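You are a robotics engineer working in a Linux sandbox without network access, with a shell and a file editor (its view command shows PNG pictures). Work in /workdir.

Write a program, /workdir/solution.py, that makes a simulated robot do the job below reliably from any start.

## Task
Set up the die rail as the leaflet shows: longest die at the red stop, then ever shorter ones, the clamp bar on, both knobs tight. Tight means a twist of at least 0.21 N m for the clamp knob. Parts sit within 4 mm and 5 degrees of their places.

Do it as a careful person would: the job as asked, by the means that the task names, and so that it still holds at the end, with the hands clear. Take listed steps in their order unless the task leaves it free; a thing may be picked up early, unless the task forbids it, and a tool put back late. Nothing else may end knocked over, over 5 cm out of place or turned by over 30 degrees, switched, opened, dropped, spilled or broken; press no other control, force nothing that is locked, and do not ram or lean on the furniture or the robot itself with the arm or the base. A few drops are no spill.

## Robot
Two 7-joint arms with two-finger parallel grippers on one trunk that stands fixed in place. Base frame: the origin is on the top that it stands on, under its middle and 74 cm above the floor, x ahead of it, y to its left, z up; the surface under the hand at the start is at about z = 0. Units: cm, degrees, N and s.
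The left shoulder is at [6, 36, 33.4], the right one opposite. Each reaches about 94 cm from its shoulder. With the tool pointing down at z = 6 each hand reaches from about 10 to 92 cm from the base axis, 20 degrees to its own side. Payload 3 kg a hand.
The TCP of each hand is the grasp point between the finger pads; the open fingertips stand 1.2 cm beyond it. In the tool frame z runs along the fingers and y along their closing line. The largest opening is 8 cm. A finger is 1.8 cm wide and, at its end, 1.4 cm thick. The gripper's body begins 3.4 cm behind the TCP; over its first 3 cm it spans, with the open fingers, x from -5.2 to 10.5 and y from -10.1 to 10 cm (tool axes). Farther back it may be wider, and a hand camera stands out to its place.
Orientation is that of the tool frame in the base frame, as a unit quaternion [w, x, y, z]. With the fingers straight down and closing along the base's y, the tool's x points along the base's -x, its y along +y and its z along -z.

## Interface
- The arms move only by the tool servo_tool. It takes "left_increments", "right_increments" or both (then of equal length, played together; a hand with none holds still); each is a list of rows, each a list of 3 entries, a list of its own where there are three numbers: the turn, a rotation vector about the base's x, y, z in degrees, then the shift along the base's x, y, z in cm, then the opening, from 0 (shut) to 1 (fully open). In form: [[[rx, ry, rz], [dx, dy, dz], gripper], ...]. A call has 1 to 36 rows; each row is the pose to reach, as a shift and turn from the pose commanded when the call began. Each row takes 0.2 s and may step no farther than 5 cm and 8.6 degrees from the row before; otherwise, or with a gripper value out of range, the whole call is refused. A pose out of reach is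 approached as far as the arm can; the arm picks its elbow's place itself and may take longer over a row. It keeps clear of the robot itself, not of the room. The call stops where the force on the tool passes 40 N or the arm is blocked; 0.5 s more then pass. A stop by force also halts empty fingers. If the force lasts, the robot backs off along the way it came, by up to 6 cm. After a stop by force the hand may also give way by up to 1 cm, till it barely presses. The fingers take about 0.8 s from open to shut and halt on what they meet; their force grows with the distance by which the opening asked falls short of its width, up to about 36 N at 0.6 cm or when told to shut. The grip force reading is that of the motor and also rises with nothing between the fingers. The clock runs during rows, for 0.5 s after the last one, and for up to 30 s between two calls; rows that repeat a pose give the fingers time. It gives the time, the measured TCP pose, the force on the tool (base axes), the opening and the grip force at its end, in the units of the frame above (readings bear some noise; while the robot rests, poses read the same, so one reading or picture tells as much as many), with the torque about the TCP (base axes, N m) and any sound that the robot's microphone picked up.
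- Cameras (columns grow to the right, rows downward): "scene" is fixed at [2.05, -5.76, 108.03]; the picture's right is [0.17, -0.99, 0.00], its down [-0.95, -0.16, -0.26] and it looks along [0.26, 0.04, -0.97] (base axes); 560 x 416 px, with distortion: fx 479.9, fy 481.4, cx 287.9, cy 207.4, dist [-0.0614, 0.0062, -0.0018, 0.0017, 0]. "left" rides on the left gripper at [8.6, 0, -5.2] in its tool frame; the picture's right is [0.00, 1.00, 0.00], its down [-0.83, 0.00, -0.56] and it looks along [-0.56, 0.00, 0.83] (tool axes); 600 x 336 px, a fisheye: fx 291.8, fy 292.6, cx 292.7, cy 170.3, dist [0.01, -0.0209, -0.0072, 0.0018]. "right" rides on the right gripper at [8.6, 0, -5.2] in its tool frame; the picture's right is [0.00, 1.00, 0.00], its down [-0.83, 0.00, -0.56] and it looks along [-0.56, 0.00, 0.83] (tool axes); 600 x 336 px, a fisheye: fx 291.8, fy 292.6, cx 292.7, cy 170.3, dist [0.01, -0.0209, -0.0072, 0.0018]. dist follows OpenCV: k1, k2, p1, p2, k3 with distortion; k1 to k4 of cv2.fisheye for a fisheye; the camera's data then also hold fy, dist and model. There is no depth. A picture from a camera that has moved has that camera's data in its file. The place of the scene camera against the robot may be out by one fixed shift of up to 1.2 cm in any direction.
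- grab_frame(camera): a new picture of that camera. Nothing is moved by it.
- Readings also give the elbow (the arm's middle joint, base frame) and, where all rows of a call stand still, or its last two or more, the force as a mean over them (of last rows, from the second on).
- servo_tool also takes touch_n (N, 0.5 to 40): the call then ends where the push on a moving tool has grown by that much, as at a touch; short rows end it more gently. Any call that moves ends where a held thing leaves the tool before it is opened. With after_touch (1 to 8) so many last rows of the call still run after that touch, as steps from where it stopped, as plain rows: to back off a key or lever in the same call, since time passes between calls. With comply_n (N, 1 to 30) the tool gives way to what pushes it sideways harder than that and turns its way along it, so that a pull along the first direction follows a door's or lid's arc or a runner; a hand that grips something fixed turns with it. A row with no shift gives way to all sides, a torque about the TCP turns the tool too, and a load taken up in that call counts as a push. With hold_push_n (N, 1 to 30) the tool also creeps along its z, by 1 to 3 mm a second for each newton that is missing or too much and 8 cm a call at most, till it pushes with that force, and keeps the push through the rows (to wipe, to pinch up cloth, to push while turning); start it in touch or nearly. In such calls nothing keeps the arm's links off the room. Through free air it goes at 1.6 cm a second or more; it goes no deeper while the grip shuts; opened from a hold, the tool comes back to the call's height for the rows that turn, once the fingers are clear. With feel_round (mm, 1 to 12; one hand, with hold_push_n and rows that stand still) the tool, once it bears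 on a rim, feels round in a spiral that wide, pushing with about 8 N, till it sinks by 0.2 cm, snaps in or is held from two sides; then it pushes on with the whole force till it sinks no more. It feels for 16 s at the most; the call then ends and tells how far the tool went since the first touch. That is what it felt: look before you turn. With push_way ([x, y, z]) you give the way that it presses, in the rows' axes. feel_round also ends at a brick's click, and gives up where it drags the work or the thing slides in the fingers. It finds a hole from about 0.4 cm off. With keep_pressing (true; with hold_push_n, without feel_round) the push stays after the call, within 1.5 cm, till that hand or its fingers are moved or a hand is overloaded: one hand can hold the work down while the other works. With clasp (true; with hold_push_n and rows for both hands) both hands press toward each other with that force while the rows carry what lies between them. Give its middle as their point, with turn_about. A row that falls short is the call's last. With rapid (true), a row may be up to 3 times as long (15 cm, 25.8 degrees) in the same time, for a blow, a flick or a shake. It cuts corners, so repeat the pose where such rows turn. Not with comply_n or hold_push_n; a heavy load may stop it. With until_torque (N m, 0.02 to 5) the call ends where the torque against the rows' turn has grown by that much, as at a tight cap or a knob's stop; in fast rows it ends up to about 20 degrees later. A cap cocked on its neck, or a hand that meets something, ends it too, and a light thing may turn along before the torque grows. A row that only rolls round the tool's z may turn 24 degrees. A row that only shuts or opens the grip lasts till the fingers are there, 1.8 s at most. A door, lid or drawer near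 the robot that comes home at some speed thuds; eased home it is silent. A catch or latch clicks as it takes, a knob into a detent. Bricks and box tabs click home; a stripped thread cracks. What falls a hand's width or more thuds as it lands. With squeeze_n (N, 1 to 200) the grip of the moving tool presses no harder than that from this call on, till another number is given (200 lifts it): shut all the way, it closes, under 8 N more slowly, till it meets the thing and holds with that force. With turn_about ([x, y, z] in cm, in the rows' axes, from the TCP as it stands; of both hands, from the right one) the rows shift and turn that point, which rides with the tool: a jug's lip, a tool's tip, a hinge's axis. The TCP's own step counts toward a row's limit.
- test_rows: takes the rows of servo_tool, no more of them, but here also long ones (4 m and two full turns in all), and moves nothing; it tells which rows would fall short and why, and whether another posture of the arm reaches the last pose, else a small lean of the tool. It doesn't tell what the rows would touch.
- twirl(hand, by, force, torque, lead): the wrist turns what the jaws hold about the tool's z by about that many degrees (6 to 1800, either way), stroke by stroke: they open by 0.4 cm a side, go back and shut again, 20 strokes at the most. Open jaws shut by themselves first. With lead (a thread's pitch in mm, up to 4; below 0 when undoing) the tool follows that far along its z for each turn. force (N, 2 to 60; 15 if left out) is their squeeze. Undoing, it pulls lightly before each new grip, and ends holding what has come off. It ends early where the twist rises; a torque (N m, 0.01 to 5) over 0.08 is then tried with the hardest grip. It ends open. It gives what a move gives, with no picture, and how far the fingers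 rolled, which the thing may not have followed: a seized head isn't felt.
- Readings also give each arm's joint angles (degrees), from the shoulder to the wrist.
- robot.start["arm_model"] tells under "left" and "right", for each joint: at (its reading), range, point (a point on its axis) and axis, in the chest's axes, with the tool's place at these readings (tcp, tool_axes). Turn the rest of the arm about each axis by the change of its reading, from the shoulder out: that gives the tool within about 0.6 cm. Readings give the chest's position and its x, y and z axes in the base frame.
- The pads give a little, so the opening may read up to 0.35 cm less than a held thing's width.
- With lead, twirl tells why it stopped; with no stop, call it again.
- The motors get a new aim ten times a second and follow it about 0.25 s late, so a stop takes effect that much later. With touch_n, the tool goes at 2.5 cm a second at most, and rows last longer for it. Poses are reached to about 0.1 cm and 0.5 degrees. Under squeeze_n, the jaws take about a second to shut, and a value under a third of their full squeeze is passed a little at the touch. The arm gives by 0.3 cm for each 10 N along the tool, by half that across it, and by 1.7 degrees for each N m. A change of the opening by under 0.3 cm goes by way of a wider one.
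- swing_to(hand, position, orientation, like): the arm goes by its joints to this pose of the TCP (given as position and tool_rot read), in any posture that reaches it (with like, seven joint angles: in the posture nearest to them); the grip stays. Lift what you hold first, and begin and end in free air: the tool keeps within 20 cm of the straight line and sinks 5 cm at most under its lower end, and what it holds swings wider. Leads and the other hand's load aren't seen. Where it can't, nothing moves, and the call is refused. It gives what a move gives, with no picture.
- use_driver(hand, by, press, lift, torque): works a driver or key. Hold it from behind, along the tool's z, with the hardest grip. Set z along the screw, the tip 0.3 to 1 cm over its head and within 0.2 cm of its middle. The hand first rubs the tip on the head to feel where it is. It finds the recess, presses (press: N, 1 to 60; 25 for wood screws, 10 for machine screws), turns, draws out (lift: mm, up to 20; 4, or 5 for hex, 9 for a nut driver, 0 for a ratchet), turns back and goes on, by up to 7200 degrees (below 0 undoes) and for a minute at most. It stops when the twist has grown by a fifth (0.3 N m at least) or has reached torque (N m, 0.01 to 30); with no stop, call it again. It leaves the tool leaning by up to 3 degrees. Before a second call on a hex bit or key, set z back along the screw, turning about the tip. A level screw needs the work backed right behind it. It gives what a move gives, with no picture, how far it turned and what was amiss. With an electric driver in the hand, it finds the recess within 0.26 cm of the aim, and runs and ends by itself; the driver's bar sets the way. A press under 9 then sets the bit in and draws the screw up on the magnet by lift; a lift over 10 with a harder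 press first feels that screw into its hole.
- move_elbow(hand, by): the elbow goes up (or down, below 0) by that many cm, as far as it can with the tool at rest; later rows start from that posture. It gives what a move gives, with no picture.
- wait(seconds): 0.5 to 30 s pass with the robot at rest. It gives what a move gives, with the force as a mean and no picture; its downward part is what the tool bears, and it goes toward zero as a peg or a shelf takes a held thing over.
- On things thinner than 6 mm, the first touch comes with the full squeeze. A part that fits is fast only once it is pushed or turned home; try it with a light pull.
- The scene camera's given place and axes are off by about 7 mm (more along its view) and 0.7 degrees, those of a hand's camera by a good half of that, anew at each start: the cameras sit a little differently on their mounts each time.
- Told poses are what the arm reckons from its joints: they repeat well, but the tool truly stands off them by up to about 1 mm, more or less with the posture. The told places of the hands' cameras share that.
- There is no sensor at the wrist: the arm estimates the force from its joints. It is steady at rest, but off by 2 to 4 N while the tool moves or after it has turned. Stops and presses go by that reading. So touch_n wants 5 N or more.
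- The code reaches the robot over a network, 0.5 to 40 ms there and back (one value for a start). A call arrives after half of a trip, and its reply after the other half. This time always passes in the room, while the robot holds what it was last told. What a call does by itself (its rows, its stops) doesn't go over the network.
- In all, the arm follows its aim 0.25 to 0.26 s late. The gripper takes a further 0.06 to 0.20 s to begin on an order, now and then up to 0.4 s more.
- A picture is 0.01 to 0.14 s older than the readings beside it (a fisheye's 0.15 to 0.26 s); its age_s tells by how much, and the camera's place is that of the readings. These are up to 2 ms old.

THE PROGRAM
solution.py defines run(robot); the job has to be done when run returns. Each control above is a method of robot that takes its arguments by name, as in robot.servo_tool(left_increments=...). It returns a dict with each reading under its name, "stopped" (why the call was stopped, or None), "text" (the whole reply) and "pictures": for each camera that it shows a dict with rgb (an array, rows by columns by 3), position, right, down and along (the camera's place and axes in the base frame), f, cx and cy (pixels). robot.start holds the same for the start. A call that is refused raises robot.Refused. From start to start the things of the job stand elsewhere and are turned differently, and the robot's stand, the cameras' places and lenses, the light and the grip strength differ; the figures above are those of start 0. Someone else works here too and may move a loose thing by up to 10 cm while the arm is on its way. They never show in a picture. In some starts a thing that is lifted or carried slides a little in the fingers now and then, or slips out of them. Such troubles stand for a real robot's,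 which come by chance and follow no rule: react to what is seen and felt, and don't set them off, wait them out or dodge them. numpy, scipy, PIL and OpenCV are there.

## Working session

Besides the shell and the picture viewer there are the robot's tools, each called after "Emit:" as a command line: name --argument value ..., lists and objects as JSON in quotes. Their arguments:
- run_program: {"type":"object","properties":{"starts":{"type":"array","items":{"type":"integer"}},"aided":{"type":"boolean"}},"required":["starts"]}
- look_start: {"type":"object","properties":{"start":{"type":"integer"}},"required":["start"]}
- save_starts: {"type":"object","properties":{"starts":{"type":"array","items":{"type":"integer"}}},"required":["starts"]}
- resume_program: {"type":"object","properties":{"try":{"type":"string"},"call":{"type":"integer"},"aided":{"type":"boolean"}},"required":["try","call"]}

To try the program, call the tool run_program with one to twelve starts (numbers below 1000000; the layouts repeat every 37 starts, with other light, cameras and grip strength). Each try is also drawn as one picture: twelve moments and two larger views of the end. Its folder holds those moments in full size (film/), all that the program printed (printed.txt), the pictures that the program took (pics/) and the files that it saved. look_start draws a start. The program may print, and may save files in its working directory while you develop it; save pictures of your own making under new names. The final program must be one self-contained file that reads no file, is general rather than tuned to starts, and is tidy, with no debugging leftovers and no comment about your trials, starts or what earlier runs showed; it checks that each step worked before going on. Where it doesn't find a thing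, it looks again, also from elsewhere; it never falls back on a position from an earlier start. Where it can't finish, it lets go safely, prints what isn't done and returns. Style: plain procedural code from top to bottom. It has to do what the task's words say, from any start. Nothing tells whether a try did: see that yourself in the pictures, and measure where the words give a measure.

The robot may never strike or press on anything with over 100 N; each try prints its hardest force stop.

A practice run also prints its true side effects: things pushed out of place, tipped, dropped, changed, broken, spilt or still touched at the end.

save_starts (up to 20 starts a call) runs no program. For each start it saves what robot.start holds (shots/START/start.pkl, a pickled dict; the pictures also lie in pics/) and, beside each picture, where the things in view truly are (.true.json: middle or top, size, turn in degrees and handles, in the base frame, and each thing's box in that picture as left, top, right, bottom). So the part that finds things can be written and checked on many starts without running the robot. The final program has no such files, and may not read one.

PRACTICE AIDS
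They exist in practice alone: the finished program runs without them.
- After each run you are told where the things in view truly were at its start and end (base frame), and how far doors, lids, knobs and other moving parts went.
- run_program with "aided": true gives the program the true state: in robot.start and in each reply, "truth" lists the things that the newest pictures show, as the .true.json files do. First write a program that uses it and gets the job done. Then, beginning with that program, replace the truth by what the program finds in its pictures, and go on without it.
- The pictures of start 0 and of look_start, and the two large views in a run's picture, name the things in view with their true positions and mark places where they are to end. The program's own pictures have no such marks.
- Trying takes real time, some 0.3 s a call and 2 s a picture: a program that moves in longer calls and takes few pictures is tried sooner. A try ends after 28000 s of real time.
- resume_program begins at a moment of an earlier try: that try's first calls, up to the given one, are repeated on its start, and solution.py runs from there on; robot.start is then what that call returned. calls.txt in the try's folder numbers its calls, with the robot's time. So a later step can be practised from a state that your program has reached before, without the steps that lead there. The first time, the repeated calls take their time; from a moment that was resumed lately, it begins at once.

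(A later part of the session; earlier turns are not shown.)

```bash
cd /workdir/runs && awk '/PLAN 20 mm/{p=1} p' 025_start39/log.txt | grep -v '^   [a-z0-9]' | grep 'PLAN\|locate\|>>>\|truth\|SPOTS\|DIES\|hold\|w0\.\|w1\.[0-9]* J.*thud' | cut -c1-230 | sed 's/M\[[^]]*\] //g; s/np.float64//g' | head -32; grep -B7 -m1 '>>>' 025_start39/log.txt | cut -c1-200
```

```text
PLAN 20 mm die left w 1.6 open 4.2 at [-0.6  0.   4.2] lean 10 10 costs 0.1 1.7 goal
locate s41 20 mm die moved [0.14 0.01 0.  ] [ 0.   0.  -0.7] merit 0.66 at [44.74 42.63  2.6 ] 125.2 | err [-0.06 -0.07  0.  ] -55.0 0
   . servo_tool 391.3  l [45.08, 42.12, 15.13] F[-1.2, 0.2, -1.5] w0.0 J[-10, -4, 3, 154, -15, 36, -49] 
>>> 391.3 Trying again: the 20 mm die has slipped.
    truth seventy[34.0, 9.1, 4.4]y-90t0 fifty[34.0, 3.1, 4.4]y90t0 forty[34.0, -1.4, 4.4]y-90t0 thirty[34.0, -4.9, 4.4]y90t0 twenty five[34.0, -7.7, 4.4]y-90t0 twenty[47.3, 38.9, 1.0]y126t90 fifteen[24.7, -35.0, 2.6]y44t0 bar[23.2
   . swing_to 393.5  l [45.08, 42.12, 15.1] F[-0.8, 0.4, 0.6] w0.0 J[-10, -4, 3, 154, -15, 36, -49] stopped (left hand): the held thing left the tool; the comma
   . swing_to 395.1  l [45.13, 32.34, 21.64] F[0.1, 1.1, -0.1] w0.0 J[15, -3, -10, 138, -1, 69, -16] 
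   . swing_to 396.6  l [39.83, 19.81, 32.33] F[-2.0, 0.6, 0.0] w0.0 J[47, -3, -28, 123, 12, 102, 17] 
   . swing_to 399.6  l [30.9, 30.1, 33.76] F[-1.0, 0.7, 0.2] w0.0 J[7, -38, 2, 150, 5, 91, 8] 
   . swing_to 402.8  l [45.75, 49.92, 32.32] F[-1.9, 0.7, 0.5] w0.0 J[-8, 6, -7, 112, -10, 105, -13] 
   . swing_to 405.5  l [26.06, 62.83, 33.76] F[0.4, 1.9, -0.9] w0.0 J[-38, -28, -5, 144, -18, 82, -37] 
   . swing_to 408.4  l [42.61, 45.78, 61.67] F[-0.8, 2.4, 1.0] w0.0 J[-14, -28, 0, 105, 0, 100, -15] 
   . swing_to 435.8  l [49.81, 46.81, 40.6] F[0.1, -0.7, 0.6] w0.0 J[-11, -15, -4, 123, 2, 79, -91] 
   . swing_to 438.4  l [46.09, 45.41, 19.66] F[-0.2, 0.9, -0.3] w0.0 J[-5, -3, -10, 142, 4, 57, -169] 
   . swing_to 442.0  l [49.76, 46.97, 40.58] F[0.2, 1.1, 0.1] w0.0 J[-9, -15, -5, 123, 2, 78, -92] 
   . swing_to 444.5  l [42.62, 45.85, 61.67] F[-1.1, -0.1, 0.1] w0.0 J[-15, -28, 0, 105, 0, 100, -15] 
SPOTS [[46.0, 40.0], [29.0, 48.0], [49.0, 38.0], [33.0, 0.0], [33.0, 8.0], [33.0, -8.0], [33.0, 16.0], [33.0, -16.0], [32.0, 38.0], [31.0, 46.0], [34.0, 30.0], [35.0, -33.0], [35.0, -25.0], [35.0, -41.0]]
   . swing_to 458.8  l [49.27, 42.57, 38.85] F[-0.9, 1.9, 0.9] w0.0 J[-9, -21, 0, 132, 1, 69, 2] 
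   . swing_to 460.2  l [42.13, 37.67, 17.81] F[-1.8, 0.9, -0.1] w0.0 J[-4, -14, 1, 160, 3, 38, 20] 
   . swing_to 463.0  l [44.2, 35.64, 17.89] F[-2.4, 0.5, 0.8] w0.0 J[-3, -12, 3, 158, 7, 36, 59] 
   . swing_to 466.7  l [47.7, 36.45, 17.73] F[-0.5, 1.5, -1.2] w0.0 J[3, -4, -4, 149, 4, 41, -22] 
   . swing_to 469.3  l [51.07, 37.73, 17.19] F[-0.9, 0.4, 0.8] w0.0 J[3, 2, -6, 141, 2, 45, -103] 
   . swing_to 471.9  l [54.26, 39.54, 16.27] F[1.3, -0.1, -0.7] w0.0 J[-2, 10, -2, 132, 0, 50, -184] 
   . swing_to 475.1  l [49.41, 41.77, 17.43] F[-0.9, 1.7, -0.1] w0.0 J[-2, -1, -5, 144, -4, 42, -126] 
   . swing_to 477.1  l [44.22, 43.42, 17.9] F[0.6, 1.0, -0.5] w0.0 J[-12, -11, 2, 157, -6, 35, -70] 
DIES 20 mm die [46.  39.5  0. ] [(0.62), (0.62), (0.62), (0.62), (0.62), (0.62), (0.62), (0.28)]
PLAN 20 mm die left w 1.6 open 4.2 at [-0.7  0.   4.1] lean 50 40 costs 4.8 0.3 [51. 39.]
locate s57 20 mm die moved [0.04 0.06 0.  ] [ 0.  -0.  -0.1] merit 0.88 at [47.25 38.89  1.11] 33.2 | err [-0.05 -0.01  0.11] 126.0 90
hold s58 20 mm die moved [-0.2   0.05  0.02] [ 0.1 -0.3 -0. ] merit [0.43 0.41] at [50.85 39.07 13.76] 149.8 | err [-0.05 -0.03  0.06] 150.0 0
PLAN 20 mm die left w 1.6 open 4.2 at [-0.6 -0.   4.2] lean 0 0 costs 1.2 1.4 goal
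locate s59 20 mm die moved [ 0.19 -0.12  0.  ] [0.  0.  0.2] merit 0.68 at [51.19 38.88  2.6 ] 150.2 | err [-0.01 -0.12  0.  ] 150.0 0
   . servo_tool 534.6  l [51.69, 38.61, 15.21] F[-0.2, -0.4, 0.4] w0.9 J[-31, 4, 28, 146, -4, 31, -30]  heard: thud
locate s41 20 mm die moved [0.14 0.01 0.  ] [ 0.   0.  -0.7] merit 0.66 at [44.74 42.63  2.6 ] 125.2 | err [-0.06 -0.07  0.  ] -55.0 0
LENGTH 2.0 2.0
   . servo_tool 383.6  l [45.03, 42.24, 10.71] F[0.4, -0.1, 0.5] M[-0.06, 0.2, 0.0] w4.19 J[-10, 4, 2, 153, -19, 29, -46] 
   . servo_tool 387.2 {'touch_n': 9} l [45.06, 42.14, 4.16] F[-0.5, 0.8, 1.2] M[0.07, -0.04, 0.14] w4.19 J[-8, 16, -2, 151, -28, 19, -37] 
   . servo_tool 388.5  l [45.06, 42.14, 4.16] F[-1.0, 0.9, 0.9] M[0.17, -0.09, 0.15] w1.58 J[-8, 16, -2, 151, -28, 19, -37] 
   . servo_tool 389.8  l [45.03, 42.17, 5.71] F[-0.9, 0.7, -1.0] M[-0.15, -0.1, -0.12] w1.58 J[-9, 13, 0, 152, -26, 21, -39] 
   . servo_tool 391.3  l [45.08, 42.12, 15.13] F[-1.2, 0.2, -1.5] M[0.03, -0.11, -0.19] w0.0 J[-10, -4, 3, 154, -15, 36, -49] 
>>> 391.3 Trying again: the 20 mm die has slipped.
```

```bash
cd /workdir && ls -la . src dev | head -100 && cat build.sh && wc -l src/*.py dev/dbg.py
```

```text
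.:
total 148
drwxr-xr-x 11 agent agent   4096 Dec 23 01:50 .
drwxr-xr-x 22 root  root    4096 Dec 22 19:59 ..
drwxr-xr-x  2 agent agent   4096 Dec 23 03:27 __pycache__
-rwxr-xr-x  1 agent agent    107 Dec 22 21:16 build.sh
drwxr-xr-x  2 agent agent   4096 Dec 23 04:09 dev
drwxr-xr-x  2 agent agent   4096 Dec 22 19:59 pics
drwxr-xr-x 62 agent agent   4096 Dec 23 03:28 runs
drwxr-xr-x 39 agent agent   4096 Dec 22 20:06 shots
-rw-r--r--  1 agent agent 102156 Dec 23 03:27 solution.py
drwxr-xr-x  2 agent agent   4096 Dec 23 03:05 src
drwxr-xr-x  2 agent agent   4096 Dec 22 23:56 src_v1
drwxr-xr-x  2 agent agent   4096 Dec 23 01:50 src_v2
drwxr-xr-x  3 agent agent   4096 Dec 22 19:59 start0

dev:
total 11772
drwxr-xr-x  2 agent agent    4096 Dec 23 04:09 .
drwxr-xr-x 11 agent agent    4096 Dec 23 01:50 ..
-rw-r--r--  1 agent agent    3908 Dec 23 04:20 a.txt
-rw-r--r--  1 agent agent     247 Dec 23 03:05 al.py
-rw-r--r--  1 agent agent    3543 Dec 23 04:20 b.txt
-rw-r--r--  1 agent agent    1150 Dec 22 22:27 b1.py
-rw-r--r--  1 agent agent    1922 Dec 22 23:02 b2.py
-rw-r--r--  1 agent agent    3178 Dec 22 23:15 b3.py
-rw-r--r--  1 agent agent     650 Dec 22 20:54 common.py
-rw-r--r--  1 agent agent    4310 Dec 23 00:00 dbg.py
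-rw-r--r--  1 agent agent    1650 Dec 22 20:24 e3.py
-rw-r--r--  1 agent agent     443 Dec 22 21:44 e4.py
-rw-r--r--  1 agent agent    1726 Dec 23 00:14 e5.py
-rw-r--r--  1 agent agent    3379 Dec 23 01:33 e6.py
-rw-r--r--  1 agent agent    2102 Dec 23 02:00 e7.py
-rw-r--r--  1 agent agent    3363 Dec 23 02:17 e8.py
-rw-r--r--  1 agent agent     277 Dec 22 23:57 ed.py
-rwxr-xr-x  1 agent agent     128 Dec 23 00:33 ed.sh
-rw-r--r--  1 agent agent    1148 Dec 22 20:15 g.pkl
-rw-r--r--  1 agent agent    1336 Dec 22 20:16 g2.pkl
-rw-r--r--  1 agent agent 4305376 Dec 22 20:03 grid.png
-rw-r--r--  1 agent agent    2313 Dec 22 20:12 kin.py
-rw-r--r--  1 agent agent    1826 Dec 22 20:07 lib0.py
-rw-r--r--  1 agent agent    5130 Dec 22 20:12 lib1.py
-rw-r--r--  1 agent agent    6490 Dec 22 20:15 meas.py
-rw-r--r--  1 agent agent    2014 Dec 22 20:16 meas2.py
-rw-r--r--  1 agent agent    1105 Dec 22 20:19 meas3.py
-rw-r--r--  1 agent agent     781 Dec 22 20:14 mont.py
-rwxr-xr-x  1 agent agent     307 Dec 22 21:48 par.sh
-rw-r--r--  1 agent agent     565 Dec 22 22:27 res.py
-rw-r--r--  1 agent agent 1966532 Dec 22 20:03 s0.png
-rw-r--r--  1 agent agent 1994529 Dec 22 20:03 s1.png
-rw-r--r--  1 agent agent     930 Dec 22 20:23 t1.py
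-rw-r--r--  1 agent agent     684 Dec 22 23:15 t10.py
-rw-r--r--  1 agent agent    1662 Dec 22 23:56 t11.py
-rw-r--r--  1 agent agent    1111 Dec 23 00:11 t12.py
-rw-r--r--  1 agent agent     767 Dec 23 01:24 t13.py
-rw-r--r--  1 agent agent    1832 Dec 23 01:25 t14.py
-rw-r--r--  1 agent agent    1738 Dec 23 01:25 t15.py
-rw-r--r--  1 agent agent    1351 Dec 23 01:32 t16.py
-rw-r--r--  1 agent agent    1174 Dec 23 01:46 t17.py
-rw-r--r--  1 agent agent     486 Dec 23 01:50 t18.py
-rw-r--r--  1 agent agent    1343 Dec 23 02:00 t19.py
-rw-r--r--  1 agent agent     612 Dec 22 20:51 t2.py
-rw-r--r--  1 agent agent    1198 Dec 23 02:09 t20.py
-rw-r--r--  1 agent agent     879 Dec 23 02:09 t21.py
-rw-r--r--  1 agent agent     627 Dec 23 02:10 t22.py
-rw-r--r--  1 agent agent    1129 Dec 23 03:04 t23.py
-rw-r--r--  1 agent agent    2153 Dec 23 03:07 t24.py
-rw-r--r--  1 agent agent    1072 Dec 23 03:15 t25.py
-rw-r--r--  1 agent agent     837 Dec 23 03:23 t26.py
-rw-r--r--  1 agent agent    2370 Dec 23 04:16 t27.py
-rw-r--r--  1 agent agent     476 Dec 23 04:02 t28.py
-rw-r--r--  1 agent agent    1021 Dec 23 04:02 t29.py
-rw-r--r--  1 agent agent     683 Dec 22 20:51 t3.py
-rw-r--r--  1 agent agent    1136 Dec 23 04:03 t30.py
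-rw-r--r--  1 agent agent     907 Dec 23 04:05 t31.py
-rw-r--r--  1 agent agent     834 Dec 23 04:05 t32.py
-rw-r--r--  1 agent agent    1336 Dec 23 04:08 t33.py
-rw-r--r--  1 agent agent     714 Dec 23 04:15 t34.py
-rw-r--r--  1 agent agent    2525 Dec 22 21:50 t4.py
-rw-r--r--  1 agent agent    3869 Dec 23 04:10 t5.py
-rw-r--r--  1 agent agent     829 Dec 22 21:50 t6.py
-rw-r--r--  1 agent agent     859 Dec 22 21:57 t7.py
-rw-r--r--  1 agent agent    1181 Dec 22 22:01 t8.py
-rw-r--r--  1 agent agent     651 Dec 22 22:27 t9.py
-rw-r--r--  1 agent agent     697 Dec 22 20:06 tab.py
-rw-r--r--  1 agent agent 1240810 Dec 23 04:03 v.png
-rw-r--r--  1 agent agent    1808 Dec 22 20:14 vis0.py
-rw-r--r--  1 agent agent 2260545 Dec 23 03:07 w.png

src:
total 124
drwxr-xr-x  2 agent agent  4096 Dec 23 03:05 .
drwxr-xr-x 11 agent agent  4096 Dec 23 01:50 ..
-rw-r--r--  1 agent agent  5006 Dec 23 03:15 p0_head.py
-rw-r--r--  1 agent agent  5489 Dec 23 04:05 p1_arm.py
-rw-r--r--  1 agent agent 12017 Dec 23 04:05 p2_plan.py
-rw-r--r--  1 agent agent 17404 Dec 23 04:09 p3_see.py
-rw-r--r--  1 agent agent 14911 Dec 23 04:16 p4_find.py
-rw-r--r--  1 agent agent  4541 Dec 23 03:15 p4x_fallen.py
-rw-r--r--  1 agent agent 10982 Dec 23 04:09 p5_look.py
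#!/bin/bash
cd /workdir; cat src/p[0-9]*.py dev/dbg.py $@ > solution.py; python3 -m py_compile solution.py
   149 src/p0_head.py
    99 src/p1_arm.py
   266 src/p2_plan.py
   346 src/p3_see.py
   289 src/p4_find.py
    74 src/p4x_fallen.py
   222 src/p5_look.py
   229 src/p6_choose.py
   180 src/p7_carry.py
   278 src/p8_job.py
    63 dev/dbg.py
  2195 total
```

```bash
cd /workdir && cat src/p0_head.py src/p1_arm.py src/p2_plan.py
```

```text
"""Set up the die rail: seven dies from the red stop on, the clamp bar, two tight knobs.

Lengths are in cm and angles in degrees. A pose is a 4 x 4 matrix in the base frame.
"""
import itertools

import cv2
import numpy as np
from numpy.linalg import inv, norm
from scipy.ndimage import gaussian_filter1d, map_coordinates
from scipy.optimize import linear_sum_assignment
from scipy.spatial import cKDTree
from scipy.spatial.transform import Rotation


class Setback(Exception):
    """A step did not work out; it is tried again from a new look."""


# What is known of the robot and the table; run() fills it in.
state = {}
HANDS = ("left", "right")
OTHER = {"left": "right", "right": "left"}


# ---------------------------------------------------------------- poses

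def frame(rotation=None, position=(0, 0, 0)):
    pose = np.eye(4)
    if rotation is not None:
        pose[:3, :3] = rotation
    pose[:3, 3] = position
    return pose


def shift(x=0.0, y=0.0, z=0.0):
    return frame(position=(x, y, z))


def spin(axis, angle):
    """Rotation matrices about the axis 0, 1 or 2, for one angle or many."""
    angle = np.radians(angle)
    i, j = (axis + 1) % 3, (axis + 2) % 3
    rotation = np.zeros(np.shape(angle) + (3, 3))
    rotation[..., axis, axis] = 1
    rotation[..., i, i] = rotation[..., j, j] = np.cos(angle)
    rotation[..., j, i] = np.sin(angle)
    rotation[..., i, j] = -np.sin(angle)
    return rotation


def turn(axis, angle):
    return frame(spin("xyz".index(axis), angle))


def nudge(six):
    """The pose made of a shift and a rotation vector."""
    return frame(Rotation.from_rotvec(six[3:], degrees=True).as_matrix(), six[:3])


def rotation_vector(rotation):
    return Rotation.from_matrix(rotation[:3, :3]).as_rotvec(degrees=True)


def carry(pose, points):
    return np.asarray(points, float) @ pose[:3, :3].T + pose[:3, 3]


def heading(vector):
    return np.degrees(np.arctan2(vector[1], vector[0]))


def wrap(angle, period=360):
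    return (angle + period / 2) % period - period / 2


DOWN = turn("y", 180)


# ---------------------------------------------------------------- shapes, as boxes (low corner, high corner)

DIE_LENGTHS = (7.0, 5.0, 4.0, 3.0, 2.5, 2.0, 1.5)
DIE_HEIGHT, DIE_BODY, DIE_SHOULDERS, TANG_HEIGHT = 5.2, 1.6, 3.0, 1.2
RAIL_TOP, STOP_Y, STOP_TOP, RIB_TOP = 3.0, 12.66, 4.36, 3.8
STUD_X, STUD_Y, STUD_TOP = -2.4, 16.5, 5.6
SEAT_Z = RAIL_TOP - TANG_HEIGHT
BAR_WIDTH, BAR_THICKNESS = 3.0, 1.0
KNOB_HEIGHT, KNOB_WIDTH, KNOB_CAP, KNOB_BOSS = 2.4, 3.1, 0.9, 0.85
LEAFLET_LEAN = 30
CORNERS = np.array(list(itertools.product((0, 1), repeat=3)), bool)

# The rail's y runs along the slot towards the red stop. A die's x runs along its length, from
# the middle of its foot. The leaflet's y runs along the lower edge of its sheet.
BOXES = {
    "rail": [((-4.45, -19, 0), (-0.65, 19, RAIL_TOP)), ((0.65, -19, 0), (2.24, 19, RAIL_TOP)),
             ((-0.65, STOP_Y, RAIL_TOP), (2.04, 14.3, STOP_TOP)),
             ((-0.65, -14.3, RAIL_TOP), (2.04, -STOP_Y, STOP_TOP)),
             ((-3.82, -18, RAIL_TOP), (-3.24, 18, RIB_TOP)), ((-4.45, -19, 0), (2.24, 19, 1.6)),
             ((-2.75, 16.15, RAIL_TOP), (-2.05, 16.85, STUD_TOP)),
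             ((-2.75, -16.85, RAIL_TOP), (-2.05, -16.15, STUD_TOP))],
    "holder": [((-2.5, -11.5, 0), (-0.7, 11.5, 2.2)), ((0.7, -11.5, 0), (2.5, 11.5, 2.2)),
               ((-2.5, -11.5, 0), (2.5, 11.5, 0.8))],
    "bar": [((-1.5, -18, 0), (1.5, 18, BAR_THICKNESS))],
    "knob": [((-x * radius, -y * radius, low), (x * radius, y * radius, high))
             for radius, low, high in ((1.58, 1.15, KNOB_HEIGHT), (KNOB_BOSS, 0, 1.15))
             for x, y in ((0.7, 0.7), (0.92, 0.38), (0.38, 0.92))],
    "leaflet": [((0, -21, 0), (0.4, 21, 30.6))],
}


def boxes(thing):
    if thing["kind"] != "die":
        return np.array(BOXES[thing["kind"]], float)
    half = thing["length"] / 2
    return np.array([((-half, -0.64, 0), (half, 0.64, TANG_HEIGHT + 0.1)),
                     ((-half, -1.5, TANG_HEIGHT), (half, 1.5, 2.0)),
                     ((-half, -0.8, 1.9), (half, 0.8, DIE_HEIGHT))])


def box_corners(thing):
    parts = boxes(thing)
    return np.where(CORNERS, parts[:, 1:], parts[:, :1])


def centre(thing):
    parts = boxes(thing)
    return carry(thing["pose"], (parts[:, 0].min(0) + parts[:, 1].max(0)) / 2)


def lowest(thing):
    return carry(thing["pose"], box_corners(thing))[..., 2].min()


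def upright(thing):
    return thing["pose"][2, 2] > 0.9


def name(thing):
    return f"{thing['length'] * 10:.0f} mm die" if thing["kind"] == "die" else thing["kind"]


def box_surface(box_list, spacing):
    """Points spread over the faces of boxes."""
    points = []
    for low, high in box_list:
        axes = [np.linspace(a, b, int(np.ceil((b - a) / spacing)) + 1) for a, b in zip(low, high)]
        grid = np.stack(np.meshgrid(*axes), -1).reshape(-1, 3)
        points.append(grid[(np.isclose(grid, low) | np.isclose(grid, high)).any(1)])
    return np.concatenate(points)


# ---------------------------------------------------------------- the arms' kinematics and outline

SHOULDER = {"left": np.array([6, 36, 33.4]), "right": np.array([6, -36, 33.4])}
JOINT_SIGN = {"left": np.array([-1, 1, -1, -1, -1, -1, -1]), "right": np.array([1, 1, 1, -1, 1, -1, 1])}
JOINT_ZERO = np.array([0, 0, 0, 0, 0, 180, 0])
JOINT_LOW = np.array([-164, -99, -164, 6, -164, -33, -209.0])
JOINT_HIGH = np.array([164, 99, 164, 174, 164, 179, 119.0])
LINK_TWIST = [spin(0, angle) for angle in (0, -90, 90, 90, -90, 90, 90)]
LINK_OFFSET = np.array([[0, 0, 0], [0, 0, 0], [0, -31.6, 0], [8.25, 0, 0], [-8.25, 38.4, 0],
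                        [0, 0, 0], [8.8, 0, 0]])
TOOL_LENGTH = 20.7
GIVE = 0.012  # cm for each N across the tool
LONGEST_HOP = np.array([55, 55, 55, 55, 55, 55, 90])
PARKED = np.array([-15, -28, 0, 105, 0, 100, -15.0])

# Balls that cover an arm: link (7 is the tool), middle, radius.
BALLS = np.array([
    (0, 0, 0, -29, 7.8), (0, 0, 0, -23, 6.6), (0, 0, 0, -17, 6), (0, 0, 0, -11, 6.2),
    (0, 0, 3, -5, 6), (0, 0, -3, -5, 6), (0, 0, 7.3, 0, 5.8), (0, 0, -7.3, 0, 5.8),
    (1, 0, -7, 3, 6), (1, 0, -7, -3, 6), (1, 0, -13, 0, 6), (1, 0, -19, 0, 5.8),
    (2, 0, 0, -9, 6), (2, 3, 0, -4, 6), (3, 0, 0, 6, 5.5), (3, 0, 0, -6, 5.5),
    (3, -4, 4, 0, 6), (3, -8.25, 10, 0, 5.7), (4, 0, 0, -22, 5.5), (4, 0, 4, -17, 4.5),
    (4, 0, 8, -12, 3.2), (4, 0, 9, -6.5, 3.2), (4, 0, 8, 0, 4.8), (4, 0, 3, 0, 5),
    (5, 0, 0, 0, 5.2), (5, 4.5, 0, 0, 5.2), (5, 8.8, 3.8, 0, 4.7), (5, 8.8, -1.5, 0, 4.7),
    (7, 0, 0, -14.2, 4.7), (7, 0, 6.8, -12.3, 2.6), (7, 0, -6.8, -12.3, 2.6),
    (7, 0, 7.6, -5.6, 3), (7, 0, -7.6, -5.6, 3), (7, 0, 7.6, -8.6, 3), (7, 0, -7.6, -8.6, 3),
    (7, 0, 2.6, -6.6, 3.6), (7, 0, -2.6, -6.6, 3.6), (7, 9, 0, -6.5, 2.3), (7, -4, 0, -6.1, 2.5),
    (7, 0, 3.5, -1, 2.6), (7, 0, -3.5, -1, 2.6)])
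BALL_LINK, BALL_RADIUS = BALLS[:, 0].astype(int), BALLS[:, 4]
ARM_BALLS = np.arange(8, 31)
LOWER_BALLS, WRIST_BALLS = np.arange(12), np.arange(20, len(BALLS))
# How near the middles of two balls may come; the robot keeps further off the arms' pillars (balls 0 to 7).
BALLS_APART = BALL_RADIUS[:, None] + BALL_RADIUS + 0.5
BALLS_APART[:-2, :8] += 0.9
BALLS_APART[-2:, :8] -= 1.5
PILLAR_RADIUS = 10.3
HAND_BODY = np.concatenate([
    box_surface([((-2, -10.1, -10.5), (2, 10.1, -3.3)), ((-5.2, -1.7, -7.8), (-2, 1.7, -4.4))], 1.4),
    carry(shift(9, 0, -6.5) @ turn("y", -34), box_surface([((-1.4, -1.6, -1.1), (1.4, 1.6, 1.1))], 1.2)),
    np.linspace((3, 0, -9.2), (8, 0, -7.2), 5)])
FINGER_BOXES = [((-0.9, 0, -0.6), (0.9, 1.4, 1.2)), ((-1, 0.8, -1.5), (1, 2, -0.6)),
                ((-1.05, 1.1, -3.3), (1.05, 2.6, -1.5))]
FINGER = box_surface(FINGER_BOXES, 0.65)


def link_frames(hand, joints):
    """Places and rotations of the seven links and the tool, for one posture or many."""
    angles = np.asarray(joints) * JOINT_SIGN[hand] + JOINT_ZERO
    rotation = np.broadcast_to(np.eye(3), angles.shape[:-1] + (3, 3))
    place, places, rotations = SHOULDER[hand], [], []
    for i in range(7):
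        place = place + rotation @ LINK_OFFSET[i]
        rotation = rotation @ LINK_TWIST[i] @ spin(2, angles[..., i])
        places.append(place)
        rotations.append(rotation)
    places.append(place + rotation[..., 2] * TOOL_LENGTH)
    rotations.append(rotation @ spin(2, 180))
    return np.stack(places, -2), np.stack(rotations, -3)


def tool_pose(hand, joints):
    places, rotations = link_frames(hand, joints)
    return frame(rotations[-1], places[-1])


def postures(hand, pose):
    """All postures that reach a pose, in steps of the last joint."""
    last = np.arange(JOINT_LOW[6] + 1, JOINT_HIGH[6], 3.0) * JOINT_SIGN[hand][6]
    wrist_axes = pose[:3, :3] @ spin(2, 180 - last) @ LINK_TWIST[6].T
    wrist = pose[:3, 3] - TOOL_LENGTH * pose[:3, 2] - LINK_OFFSET[6, 0] * wrist_axes[:, :, 0]
    back = np.einsum("nji,nj->ni", wrist_axes, SHOULDER[hand] - wrist)
    upper, fore = LINK_OFFSET[2] - LINK_OFFSET[3], LINK_OFFSET[4]
    with np.errstate(invalid="ignore"):
        bend = np.arccos((upper @ upper + fore @ fore - (back ** 2).sum(1)) / (2 * norm(upper) * norm(fore)))
        fourth = np.degrees(bend) + heading(upper) - heading(fore)
        span = spin(2, -fourth) @ upper - fore
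        roll = np.degrees(np.arcsin(back[:, 2] / span[:, 0]))
    found = []
    for fifth in (roll, 180 - roll):
        sixth = heading((span[:, 0] * np.cos(np.radians(fifth)), span[:, 1])) - heading(back.T)
        chain = (LINK_TWIST[3] @ spin(2, fourth) @ LINK_TWIST[4] @ spin(2, fifth)
                 @ LINK_TWIST[5] @ spin(2, sixth))
        axes = wrist_axes @ np.swapaxes(chain, 1, 2)
        for side in (1, -1):
            first = heading(side * axes[:, :2, 2].T)
            second = side * np.degrees(np.arccos(np.clip(axes[:, 2, 2], -1, 1)))
            third = heading((-side * axes[:, 2, 0], side * axes[:, 2, 1]))
            found.append(np.stack([first, second, third, fourth, fifth, sixth, last], 1))
    middle = (JOINT_LOW + JOINT_HIGH) / 2
    joints = wrap((np.concatenate(found) - JOINT_ZERO) * JOINT_SIGN[hand] - middle) + middle
    return joints[((joints > JOINT_LOW + 2) & (joints < JOINT_HIGH - 2)).all(1)]


def ball_places(hand, joints):
    places, rotations = link_frames(hand, joints)
    middles = BALLS[:, 1:4] * np.where((BALL_LINK == 4)[:, None] & (hand == "left"), (1, -1, 1), 1)
    return places[..., BALL_LINK, :] + np.einsum("...nij,nj->...ni", rotations[..., BALL_LINK, :, :], middles)


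# ---------------------------------------------------------------- clearances and ways

# The robot's middle post and the feet of its arms.
ROBOT_BOXES = np.array([((-8, -5.3, 0), (5.2, 5.3, 14.5)), ((-14, -4, 0), (0, 4, 70)),
                        ((-10, 26.5, 0), (7, 45.5, 2)), ((-10, -45.5, 0), (7, -26.5, 2))], float)


def obstacles(things, stand=ROBOT_BOXES):
    """The boxes of things and of the robot's stand, as arrays of axes, middles and half sizes."""
    parts = [(np.eye(4), box) for box in stand]
    for thing in things:
        pose = thing["pose"]
        if thing["kind"] == "leaflet":
            parts.append((pose @ turn("y", -LEAFLET_LEAN), np.array(((12, -21, 0), (20, 21, 20)))))
        parts += [(pose, box) for box in boxes(thing)]
    return (np.reshape([pose[:3, :3] for pose, _ in parts], (-1, 3, 3)),
            np.reshape([carry(pose, box.mean(0)) for pose, box in parts], (-1, 3)),
            np.reshape([(box[1] - box[0]) / 2 for _, box in parts], (-1, 3)))


def all_but(*left_out):
    return [thing for thing in state["things"] if not any(thing is other for other in left_out)]


def things_of(kind, fitted=False):
    return [thing for thing in state["things"] if thing["kind"] == kind and thing.get("fitted", False) == fitted]


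def box_gaps(points, solid):
    """Distance from each point to each box; below zero inside it."""
    axes, middles, halves = solid
    local = (points.reshape(-1, 3) @ np.hstack(axes)).reshape(-1, len(axes), 3)
    outside = np.abs(local - np.einsum("ni,nij->nj", middles, axes)) - halves
    gaps = np.sqrt((np.maximum(outside, 0) ** 2).sum(2)) + np.minimum(outside.max(2), 0)
    return gaps.reshape(points.shape[:-1] + (len(axes),))


def cloud_gap(points, solid, cap=4.0):
    """Least distance from some points to the boxes, up to a cap."""
    axes, middles, halves = solid
    reach = np.einsum("nij,nj->ni", np.abs(axes), halves) + cap
    near = ((middles + reach > points.min(0)) & (middles - reach < points.max(0))).all(1)
    if not near.any():
        return cap
    return min(cap, box_gaps(points, (axes[near], middles[near], halves[near])).min())


def finger_points(opening):
    one = FINGER + (0, opening / 2, 0)
    return np.concatenate([one, one * (1, -1, 1)])


def hand_gap(pose, opening, solid):
    """Clearance of a hand; the fingers, whose place is known best, count as 0.3 cm slimmer."""
    body, fingers = carry(pose, HAND_BODY), carry(pose, finger_points(opening))
    if any(norm((part - SHOULDER[hand])[:, :2], axis=1).min() < PILLAR_RADIUS
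           for part in (body, fingers) for hand in HANDS):
        return 0
    return min(cloud_gap(body, solid), body[:, 2].min(),
               cloud_gap(fingers, solid) + 0.3, fingers[:, 2].min() + 0.5)


def arm_gap(hand, joints, solid, other_joints, balls=ARM_BALLS):
    """Clearance of an arm from the table, the boxes, itself and the other arm, for each posture."""
    places = ball_places(hand, joints)
    some = places[:, balls]
    room = (np.minimum(box_gaps(some, solid).min(2), some[..., 2]) - BALL_RADIUS[balls]).min(1)
    own = norm(places[:, WRIST_BALLS, None] - places[:, None, LOWER_BALLS], axis=3)
    own = (own - BALLS_APART[np.ix_(WRIST_BALLS, LOWER_BALLS)]).min((1, 2))
    others = ball_places(OTHER[hand], other_joints)
    squares = (places ** 2).sum(2)[..., None] + (others ** 2).sum(1) - 2 * places @ others.T
    apart = (np.sqrt(np.maximum(squares, 0)) - BALLS_APART).min((1, 2))
    return np.minimum(room, np.minimum(own, apart))


def awkwardness(joints):
    """How far postures are from a relaxed one, with room at every joint."""
    room = np.minimum(joints - JOINT_LOW, JOINT_HIGH - joints)
    tight = np.clip((25, 20, 25, 14, 25, 20, 20) - room, 0, None) / (25, 20, 25, 14, 25, 20, 20)
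    stretched = np.clip(50 - joints[..., 3], 0, None) / 15
    folded = np.clip(20 - joints[..., 5], 0, None) / 10
    return (6 * (tight ** 2).sum(-1) + stretched ** 2 + folded ** 2 + (joints[..., 2] / 90) ** 2
            + (joints[..., 4] / 90) ** 2 + 0.3 * (joints[..., 0] / 90) ** 2)


def shun(hand, posture):
    """Note a posture that did not work out: its pose is avoided, and given up the second time."""
    state["shunned"][hand].append(tool_pose(hand, posture))


def best_posture(hand, poses, solid, other_joints=PARKED):
    """The best posture for the first pose from which the others follow smoothly, and its cost."""
    failures = sum(norm((old - poses[0])[:3, 3]) < 3 and norm(rotation_vector(old @ inv(poses[0]))) < 15
                   for old in state["shunned"][hand])
    if failures > 1:
        return None, np.inf
    latest = postures(hand, poses[0])
    stages = [latest]
    for pose in poses[1:]:
        options = postures(hand, pose)
        if not len(options) or not len(latest):
            return None, np.inf
        steps = norm(latest[:, None] - options, axis=2)
        smooth = steps.min(1) < 45
        latest = options[steps.argmin(1)[smooth]]
        stages = [stage[smooth] for stage in stages] + [latest]
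    if not len(latest):
        return None, np.inf
    stages = np.array(stages)
    costs = awkwardness(stages).max(0)
    order = np.argsort(costs)
    order = np.union1d(order[:16:2], order[::max(1, len(order) // 16)])
    gaps = arm_gap(hand, stages[:, order].reshape(-1, 7), solid, other_joints).reshape(len(poses), -1).min(0)
    costs = np.where(gaps > 1, costs[order] + np.clip(4 - gaps, 0, None) ** 2 / 3, np.inf)
    if not np.isfinite(costs.min()):
        return None, np.inf
    return stages[0, order[costs.argmin()]], costs.min() + 4 * failures


def way_gaps(hand, joints, solid):
    """Clearance of the whole arm and of what it holds, for each posture."""
    gaps = arm_gap(hand, joints, solid, joints_of(OTHER[hand]), np.arange(8, len(BALLS)))
    held = state["held"][hand]
    if held:
        places, rotations = link_frames(hand, joints)
        points = carry(held["in_hand"], box_surface(boxes(held), 3))
        points = points @ np.swapaxes(rotations[:, -1], 1, 2) + places[:, -1:]
        gaps = np.minimum(gaps, np.minimum(box_gaps(points, solid).min(2), points[..., 2]).min(1))
    return gaps


def find_way(hand, start, goal, shortest):
    """Postures that lead to the goal by straight, clear steps of the joints: the shortest way or another."""
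    solid = obstacles(all_but(*state["held"].values()))
    ends = np.array([start, goal])
    end_gaps = way_gaps(hand, ends, solid)

    def clear(a, b):
        line = np.linspace(a, b, int(np.abs(b - a).max() / 3) + 2)
        from_ends = np.abs(line[:, None] - ends).max(2)
        needed = np.minimum(3, (np.minimum(end_gaps, 3) - 0.4 + from_ends / 25).min(1))
        return (way_gaps(hand, line, solid) > needed).all()

    def raised(joints):
        found = [joints]
        for height in (6, 14):
            options = postures(hand, shift(z=height) @ tool_pose(hand, joints))
            if len(options):
                found.append(options[norm(options - joints, axis=1).argmin()])
        return [option for option in found if option is joints or clear(joints, option)]

    if shortest and clear(start, goal):
        return [goal]
    firsts, lasts = raised(start), raised(goal)
    middle = (start + goal) / 2
    detours = [None] + [(1 - share) * middle + share * PARKED for share in (0.3, 0.6, 1)] if shortest else []
    detours += list(np.clip(middle + state["random"].normal(0, 1, (150, 7)) * np.linspace(15, 70, 150)[:, None],
                            JOINT_LOW + 15, JOINT_HIGH - 15))
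    for detour in detours:
        for first, last in itertools.product(firsts, lasts) if detour is None else [(firsts[-1], lasts[-1])]:
            stops = [first] + ([] if detour is None else [detour]) + [last]
            if all(clear(a, b) for a, b in zip(stops, stops[1:])):
                way = stops + [goal]
                return [b for a, b in zip([start] + way, way) if np.abs(b - a).max() > 0.5]
    return []


# ---------------------------------------------------------------- moving

def joints_of(hand):
    return np.array(state["now"][hand + "_joint angles"])


def pose_of(hand):
    w, x, y, z = state["now"][hand + "_tool_rot"]
    return frame(Rotation.from_quat((x, y, z, w)).as_matrix(), state["now"][hand + "_position"])


def opening_of(hand):
    return state["now"][hand + "_gripper_width"]


def order(control, **arguments):
    """Call a control of the robot and keep its readings; returns why it stopped, if it did."""
    robot = state["robot"]
    try:
        state["now"] = {**state["now"], **getattr(robot, control)(**arguments)}
    except robot.Refused as refusal:
        raise Setback(f"{control} was refused: {refusal}") from None
    return state["now"]["stopped"]


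def rows_to(hand, target, count):
    here = pose_of(hand)
    rotation, offset = rotation_vector(target @ inv(here)), target[:3, 3] - here[:3, 3]
    return [[(rotation * i / count).tolist(), (offset * i / count).tolist(), state["grip"][hand] / 8]
            for i in range(1, count + 1)]


def glide(targets, step=2.5, **options):
    """Move hands in straight lines to their targets, a step per row; returns why it stopped."""
    if len(targets) == 2 and state["held"]["left"]:  # two hands on the bar must not pull against each other
        needs = np.array([(targets[hand] - pose_of(hand))[1, 3] for hand in HANDS])
        gives = np.array([GIVE * state["now"][hand + "_force"][1] for hand in HANDS])
        changes = (needs.mean() - needs) + (gives - gives.mean())
        targets = {hand: shift(y=change) @ targets[hand] for hand, change in zip(HANDS, changes)}
    count = 1
    for hand, target in targets.items():
        here = pose_of(hand)
        count = max(count, norm(target[:3, 3] - here[:3, 3]) / step, norm(rotation_vector(target @ inv(here))) / 6)
    count = min(34, int(np.ceil(count)))
    rows = {hand + "_increments": rows_to(hand, target, count) for hand, target in targets.items()}
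    return order("servo_tool", **{name: each + each[-1:] for name, each in rows.items()}, **options)


def feel(targets, step, force):
    """Glide up to a touch; returns whether there was one. Joint friction can feign it, so it must repeat."""
    for _ in range(5):
        before = {hand: pose_of(hand)[:3, 3] for hand in targets}
        if not glide(targets, step, touch_n=force):
            return False
        if max(norm(pose_of(hand)[:3, 3] - before[hand]) for hand in targets) < 0.1:
            break
    return True


def set_grip(openings, **options):
    """Set the fingers of hands to openings in cm; 0 grips."""
    state["grip"].update(openings)
    rows = {hand + "_increments": [[[0, 0, 0], [0, 0, 0], opening / 8]] * 2 for hand, opening in openings.items()}
    order("servo_tool", **rows, **options)


def hop(hand, joints):
    """Swing an arm to a posture nearby; returns whether the robot found its way."""
    pose = tool_pose(hand, joints)
    x, y, z, w = Rotation.from_matrix(pose[:3, :3]).as_quat().tolist()
    try:
        stopped = order("swing_to", hand=hand, position=pose[:3, 3].tolist(), orientation=[w, x, y, z],
                        like=joints.tolist())
    except Setback:
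        return False
    if stopped:
        raise Setback(f"the {hand} arm was stopped on its way: {stopped}")
    return True


def swing(hand, goal):
    """Take an arm through free air to a posture, in hops so short that they keep to the way planned."""
    if np.abs(joints_of(hand) - goal).max() < 1:
        return
    for attempt in range(4):
        way = [joints_of(hand)] + find_way(hand, joints_of(hand), goal, attempt == 0)
        hops = [joints for a, b in zip(way, way[1:])
                for joints in np.linspace(a, b, int(np.abs((b - a) / LONGEST_HOP).max()) + 2)[1:]]
        if hops and all(hop(hand, joints) for joints in hops):
            return
    shun(hand, goal)
    raise Setback(f"the {hand} arm finds no way")


def park(hand):
    if np.abs(joints_of(hand) - PARKED).max() > 12:
        swing(hand, PARKED)
```

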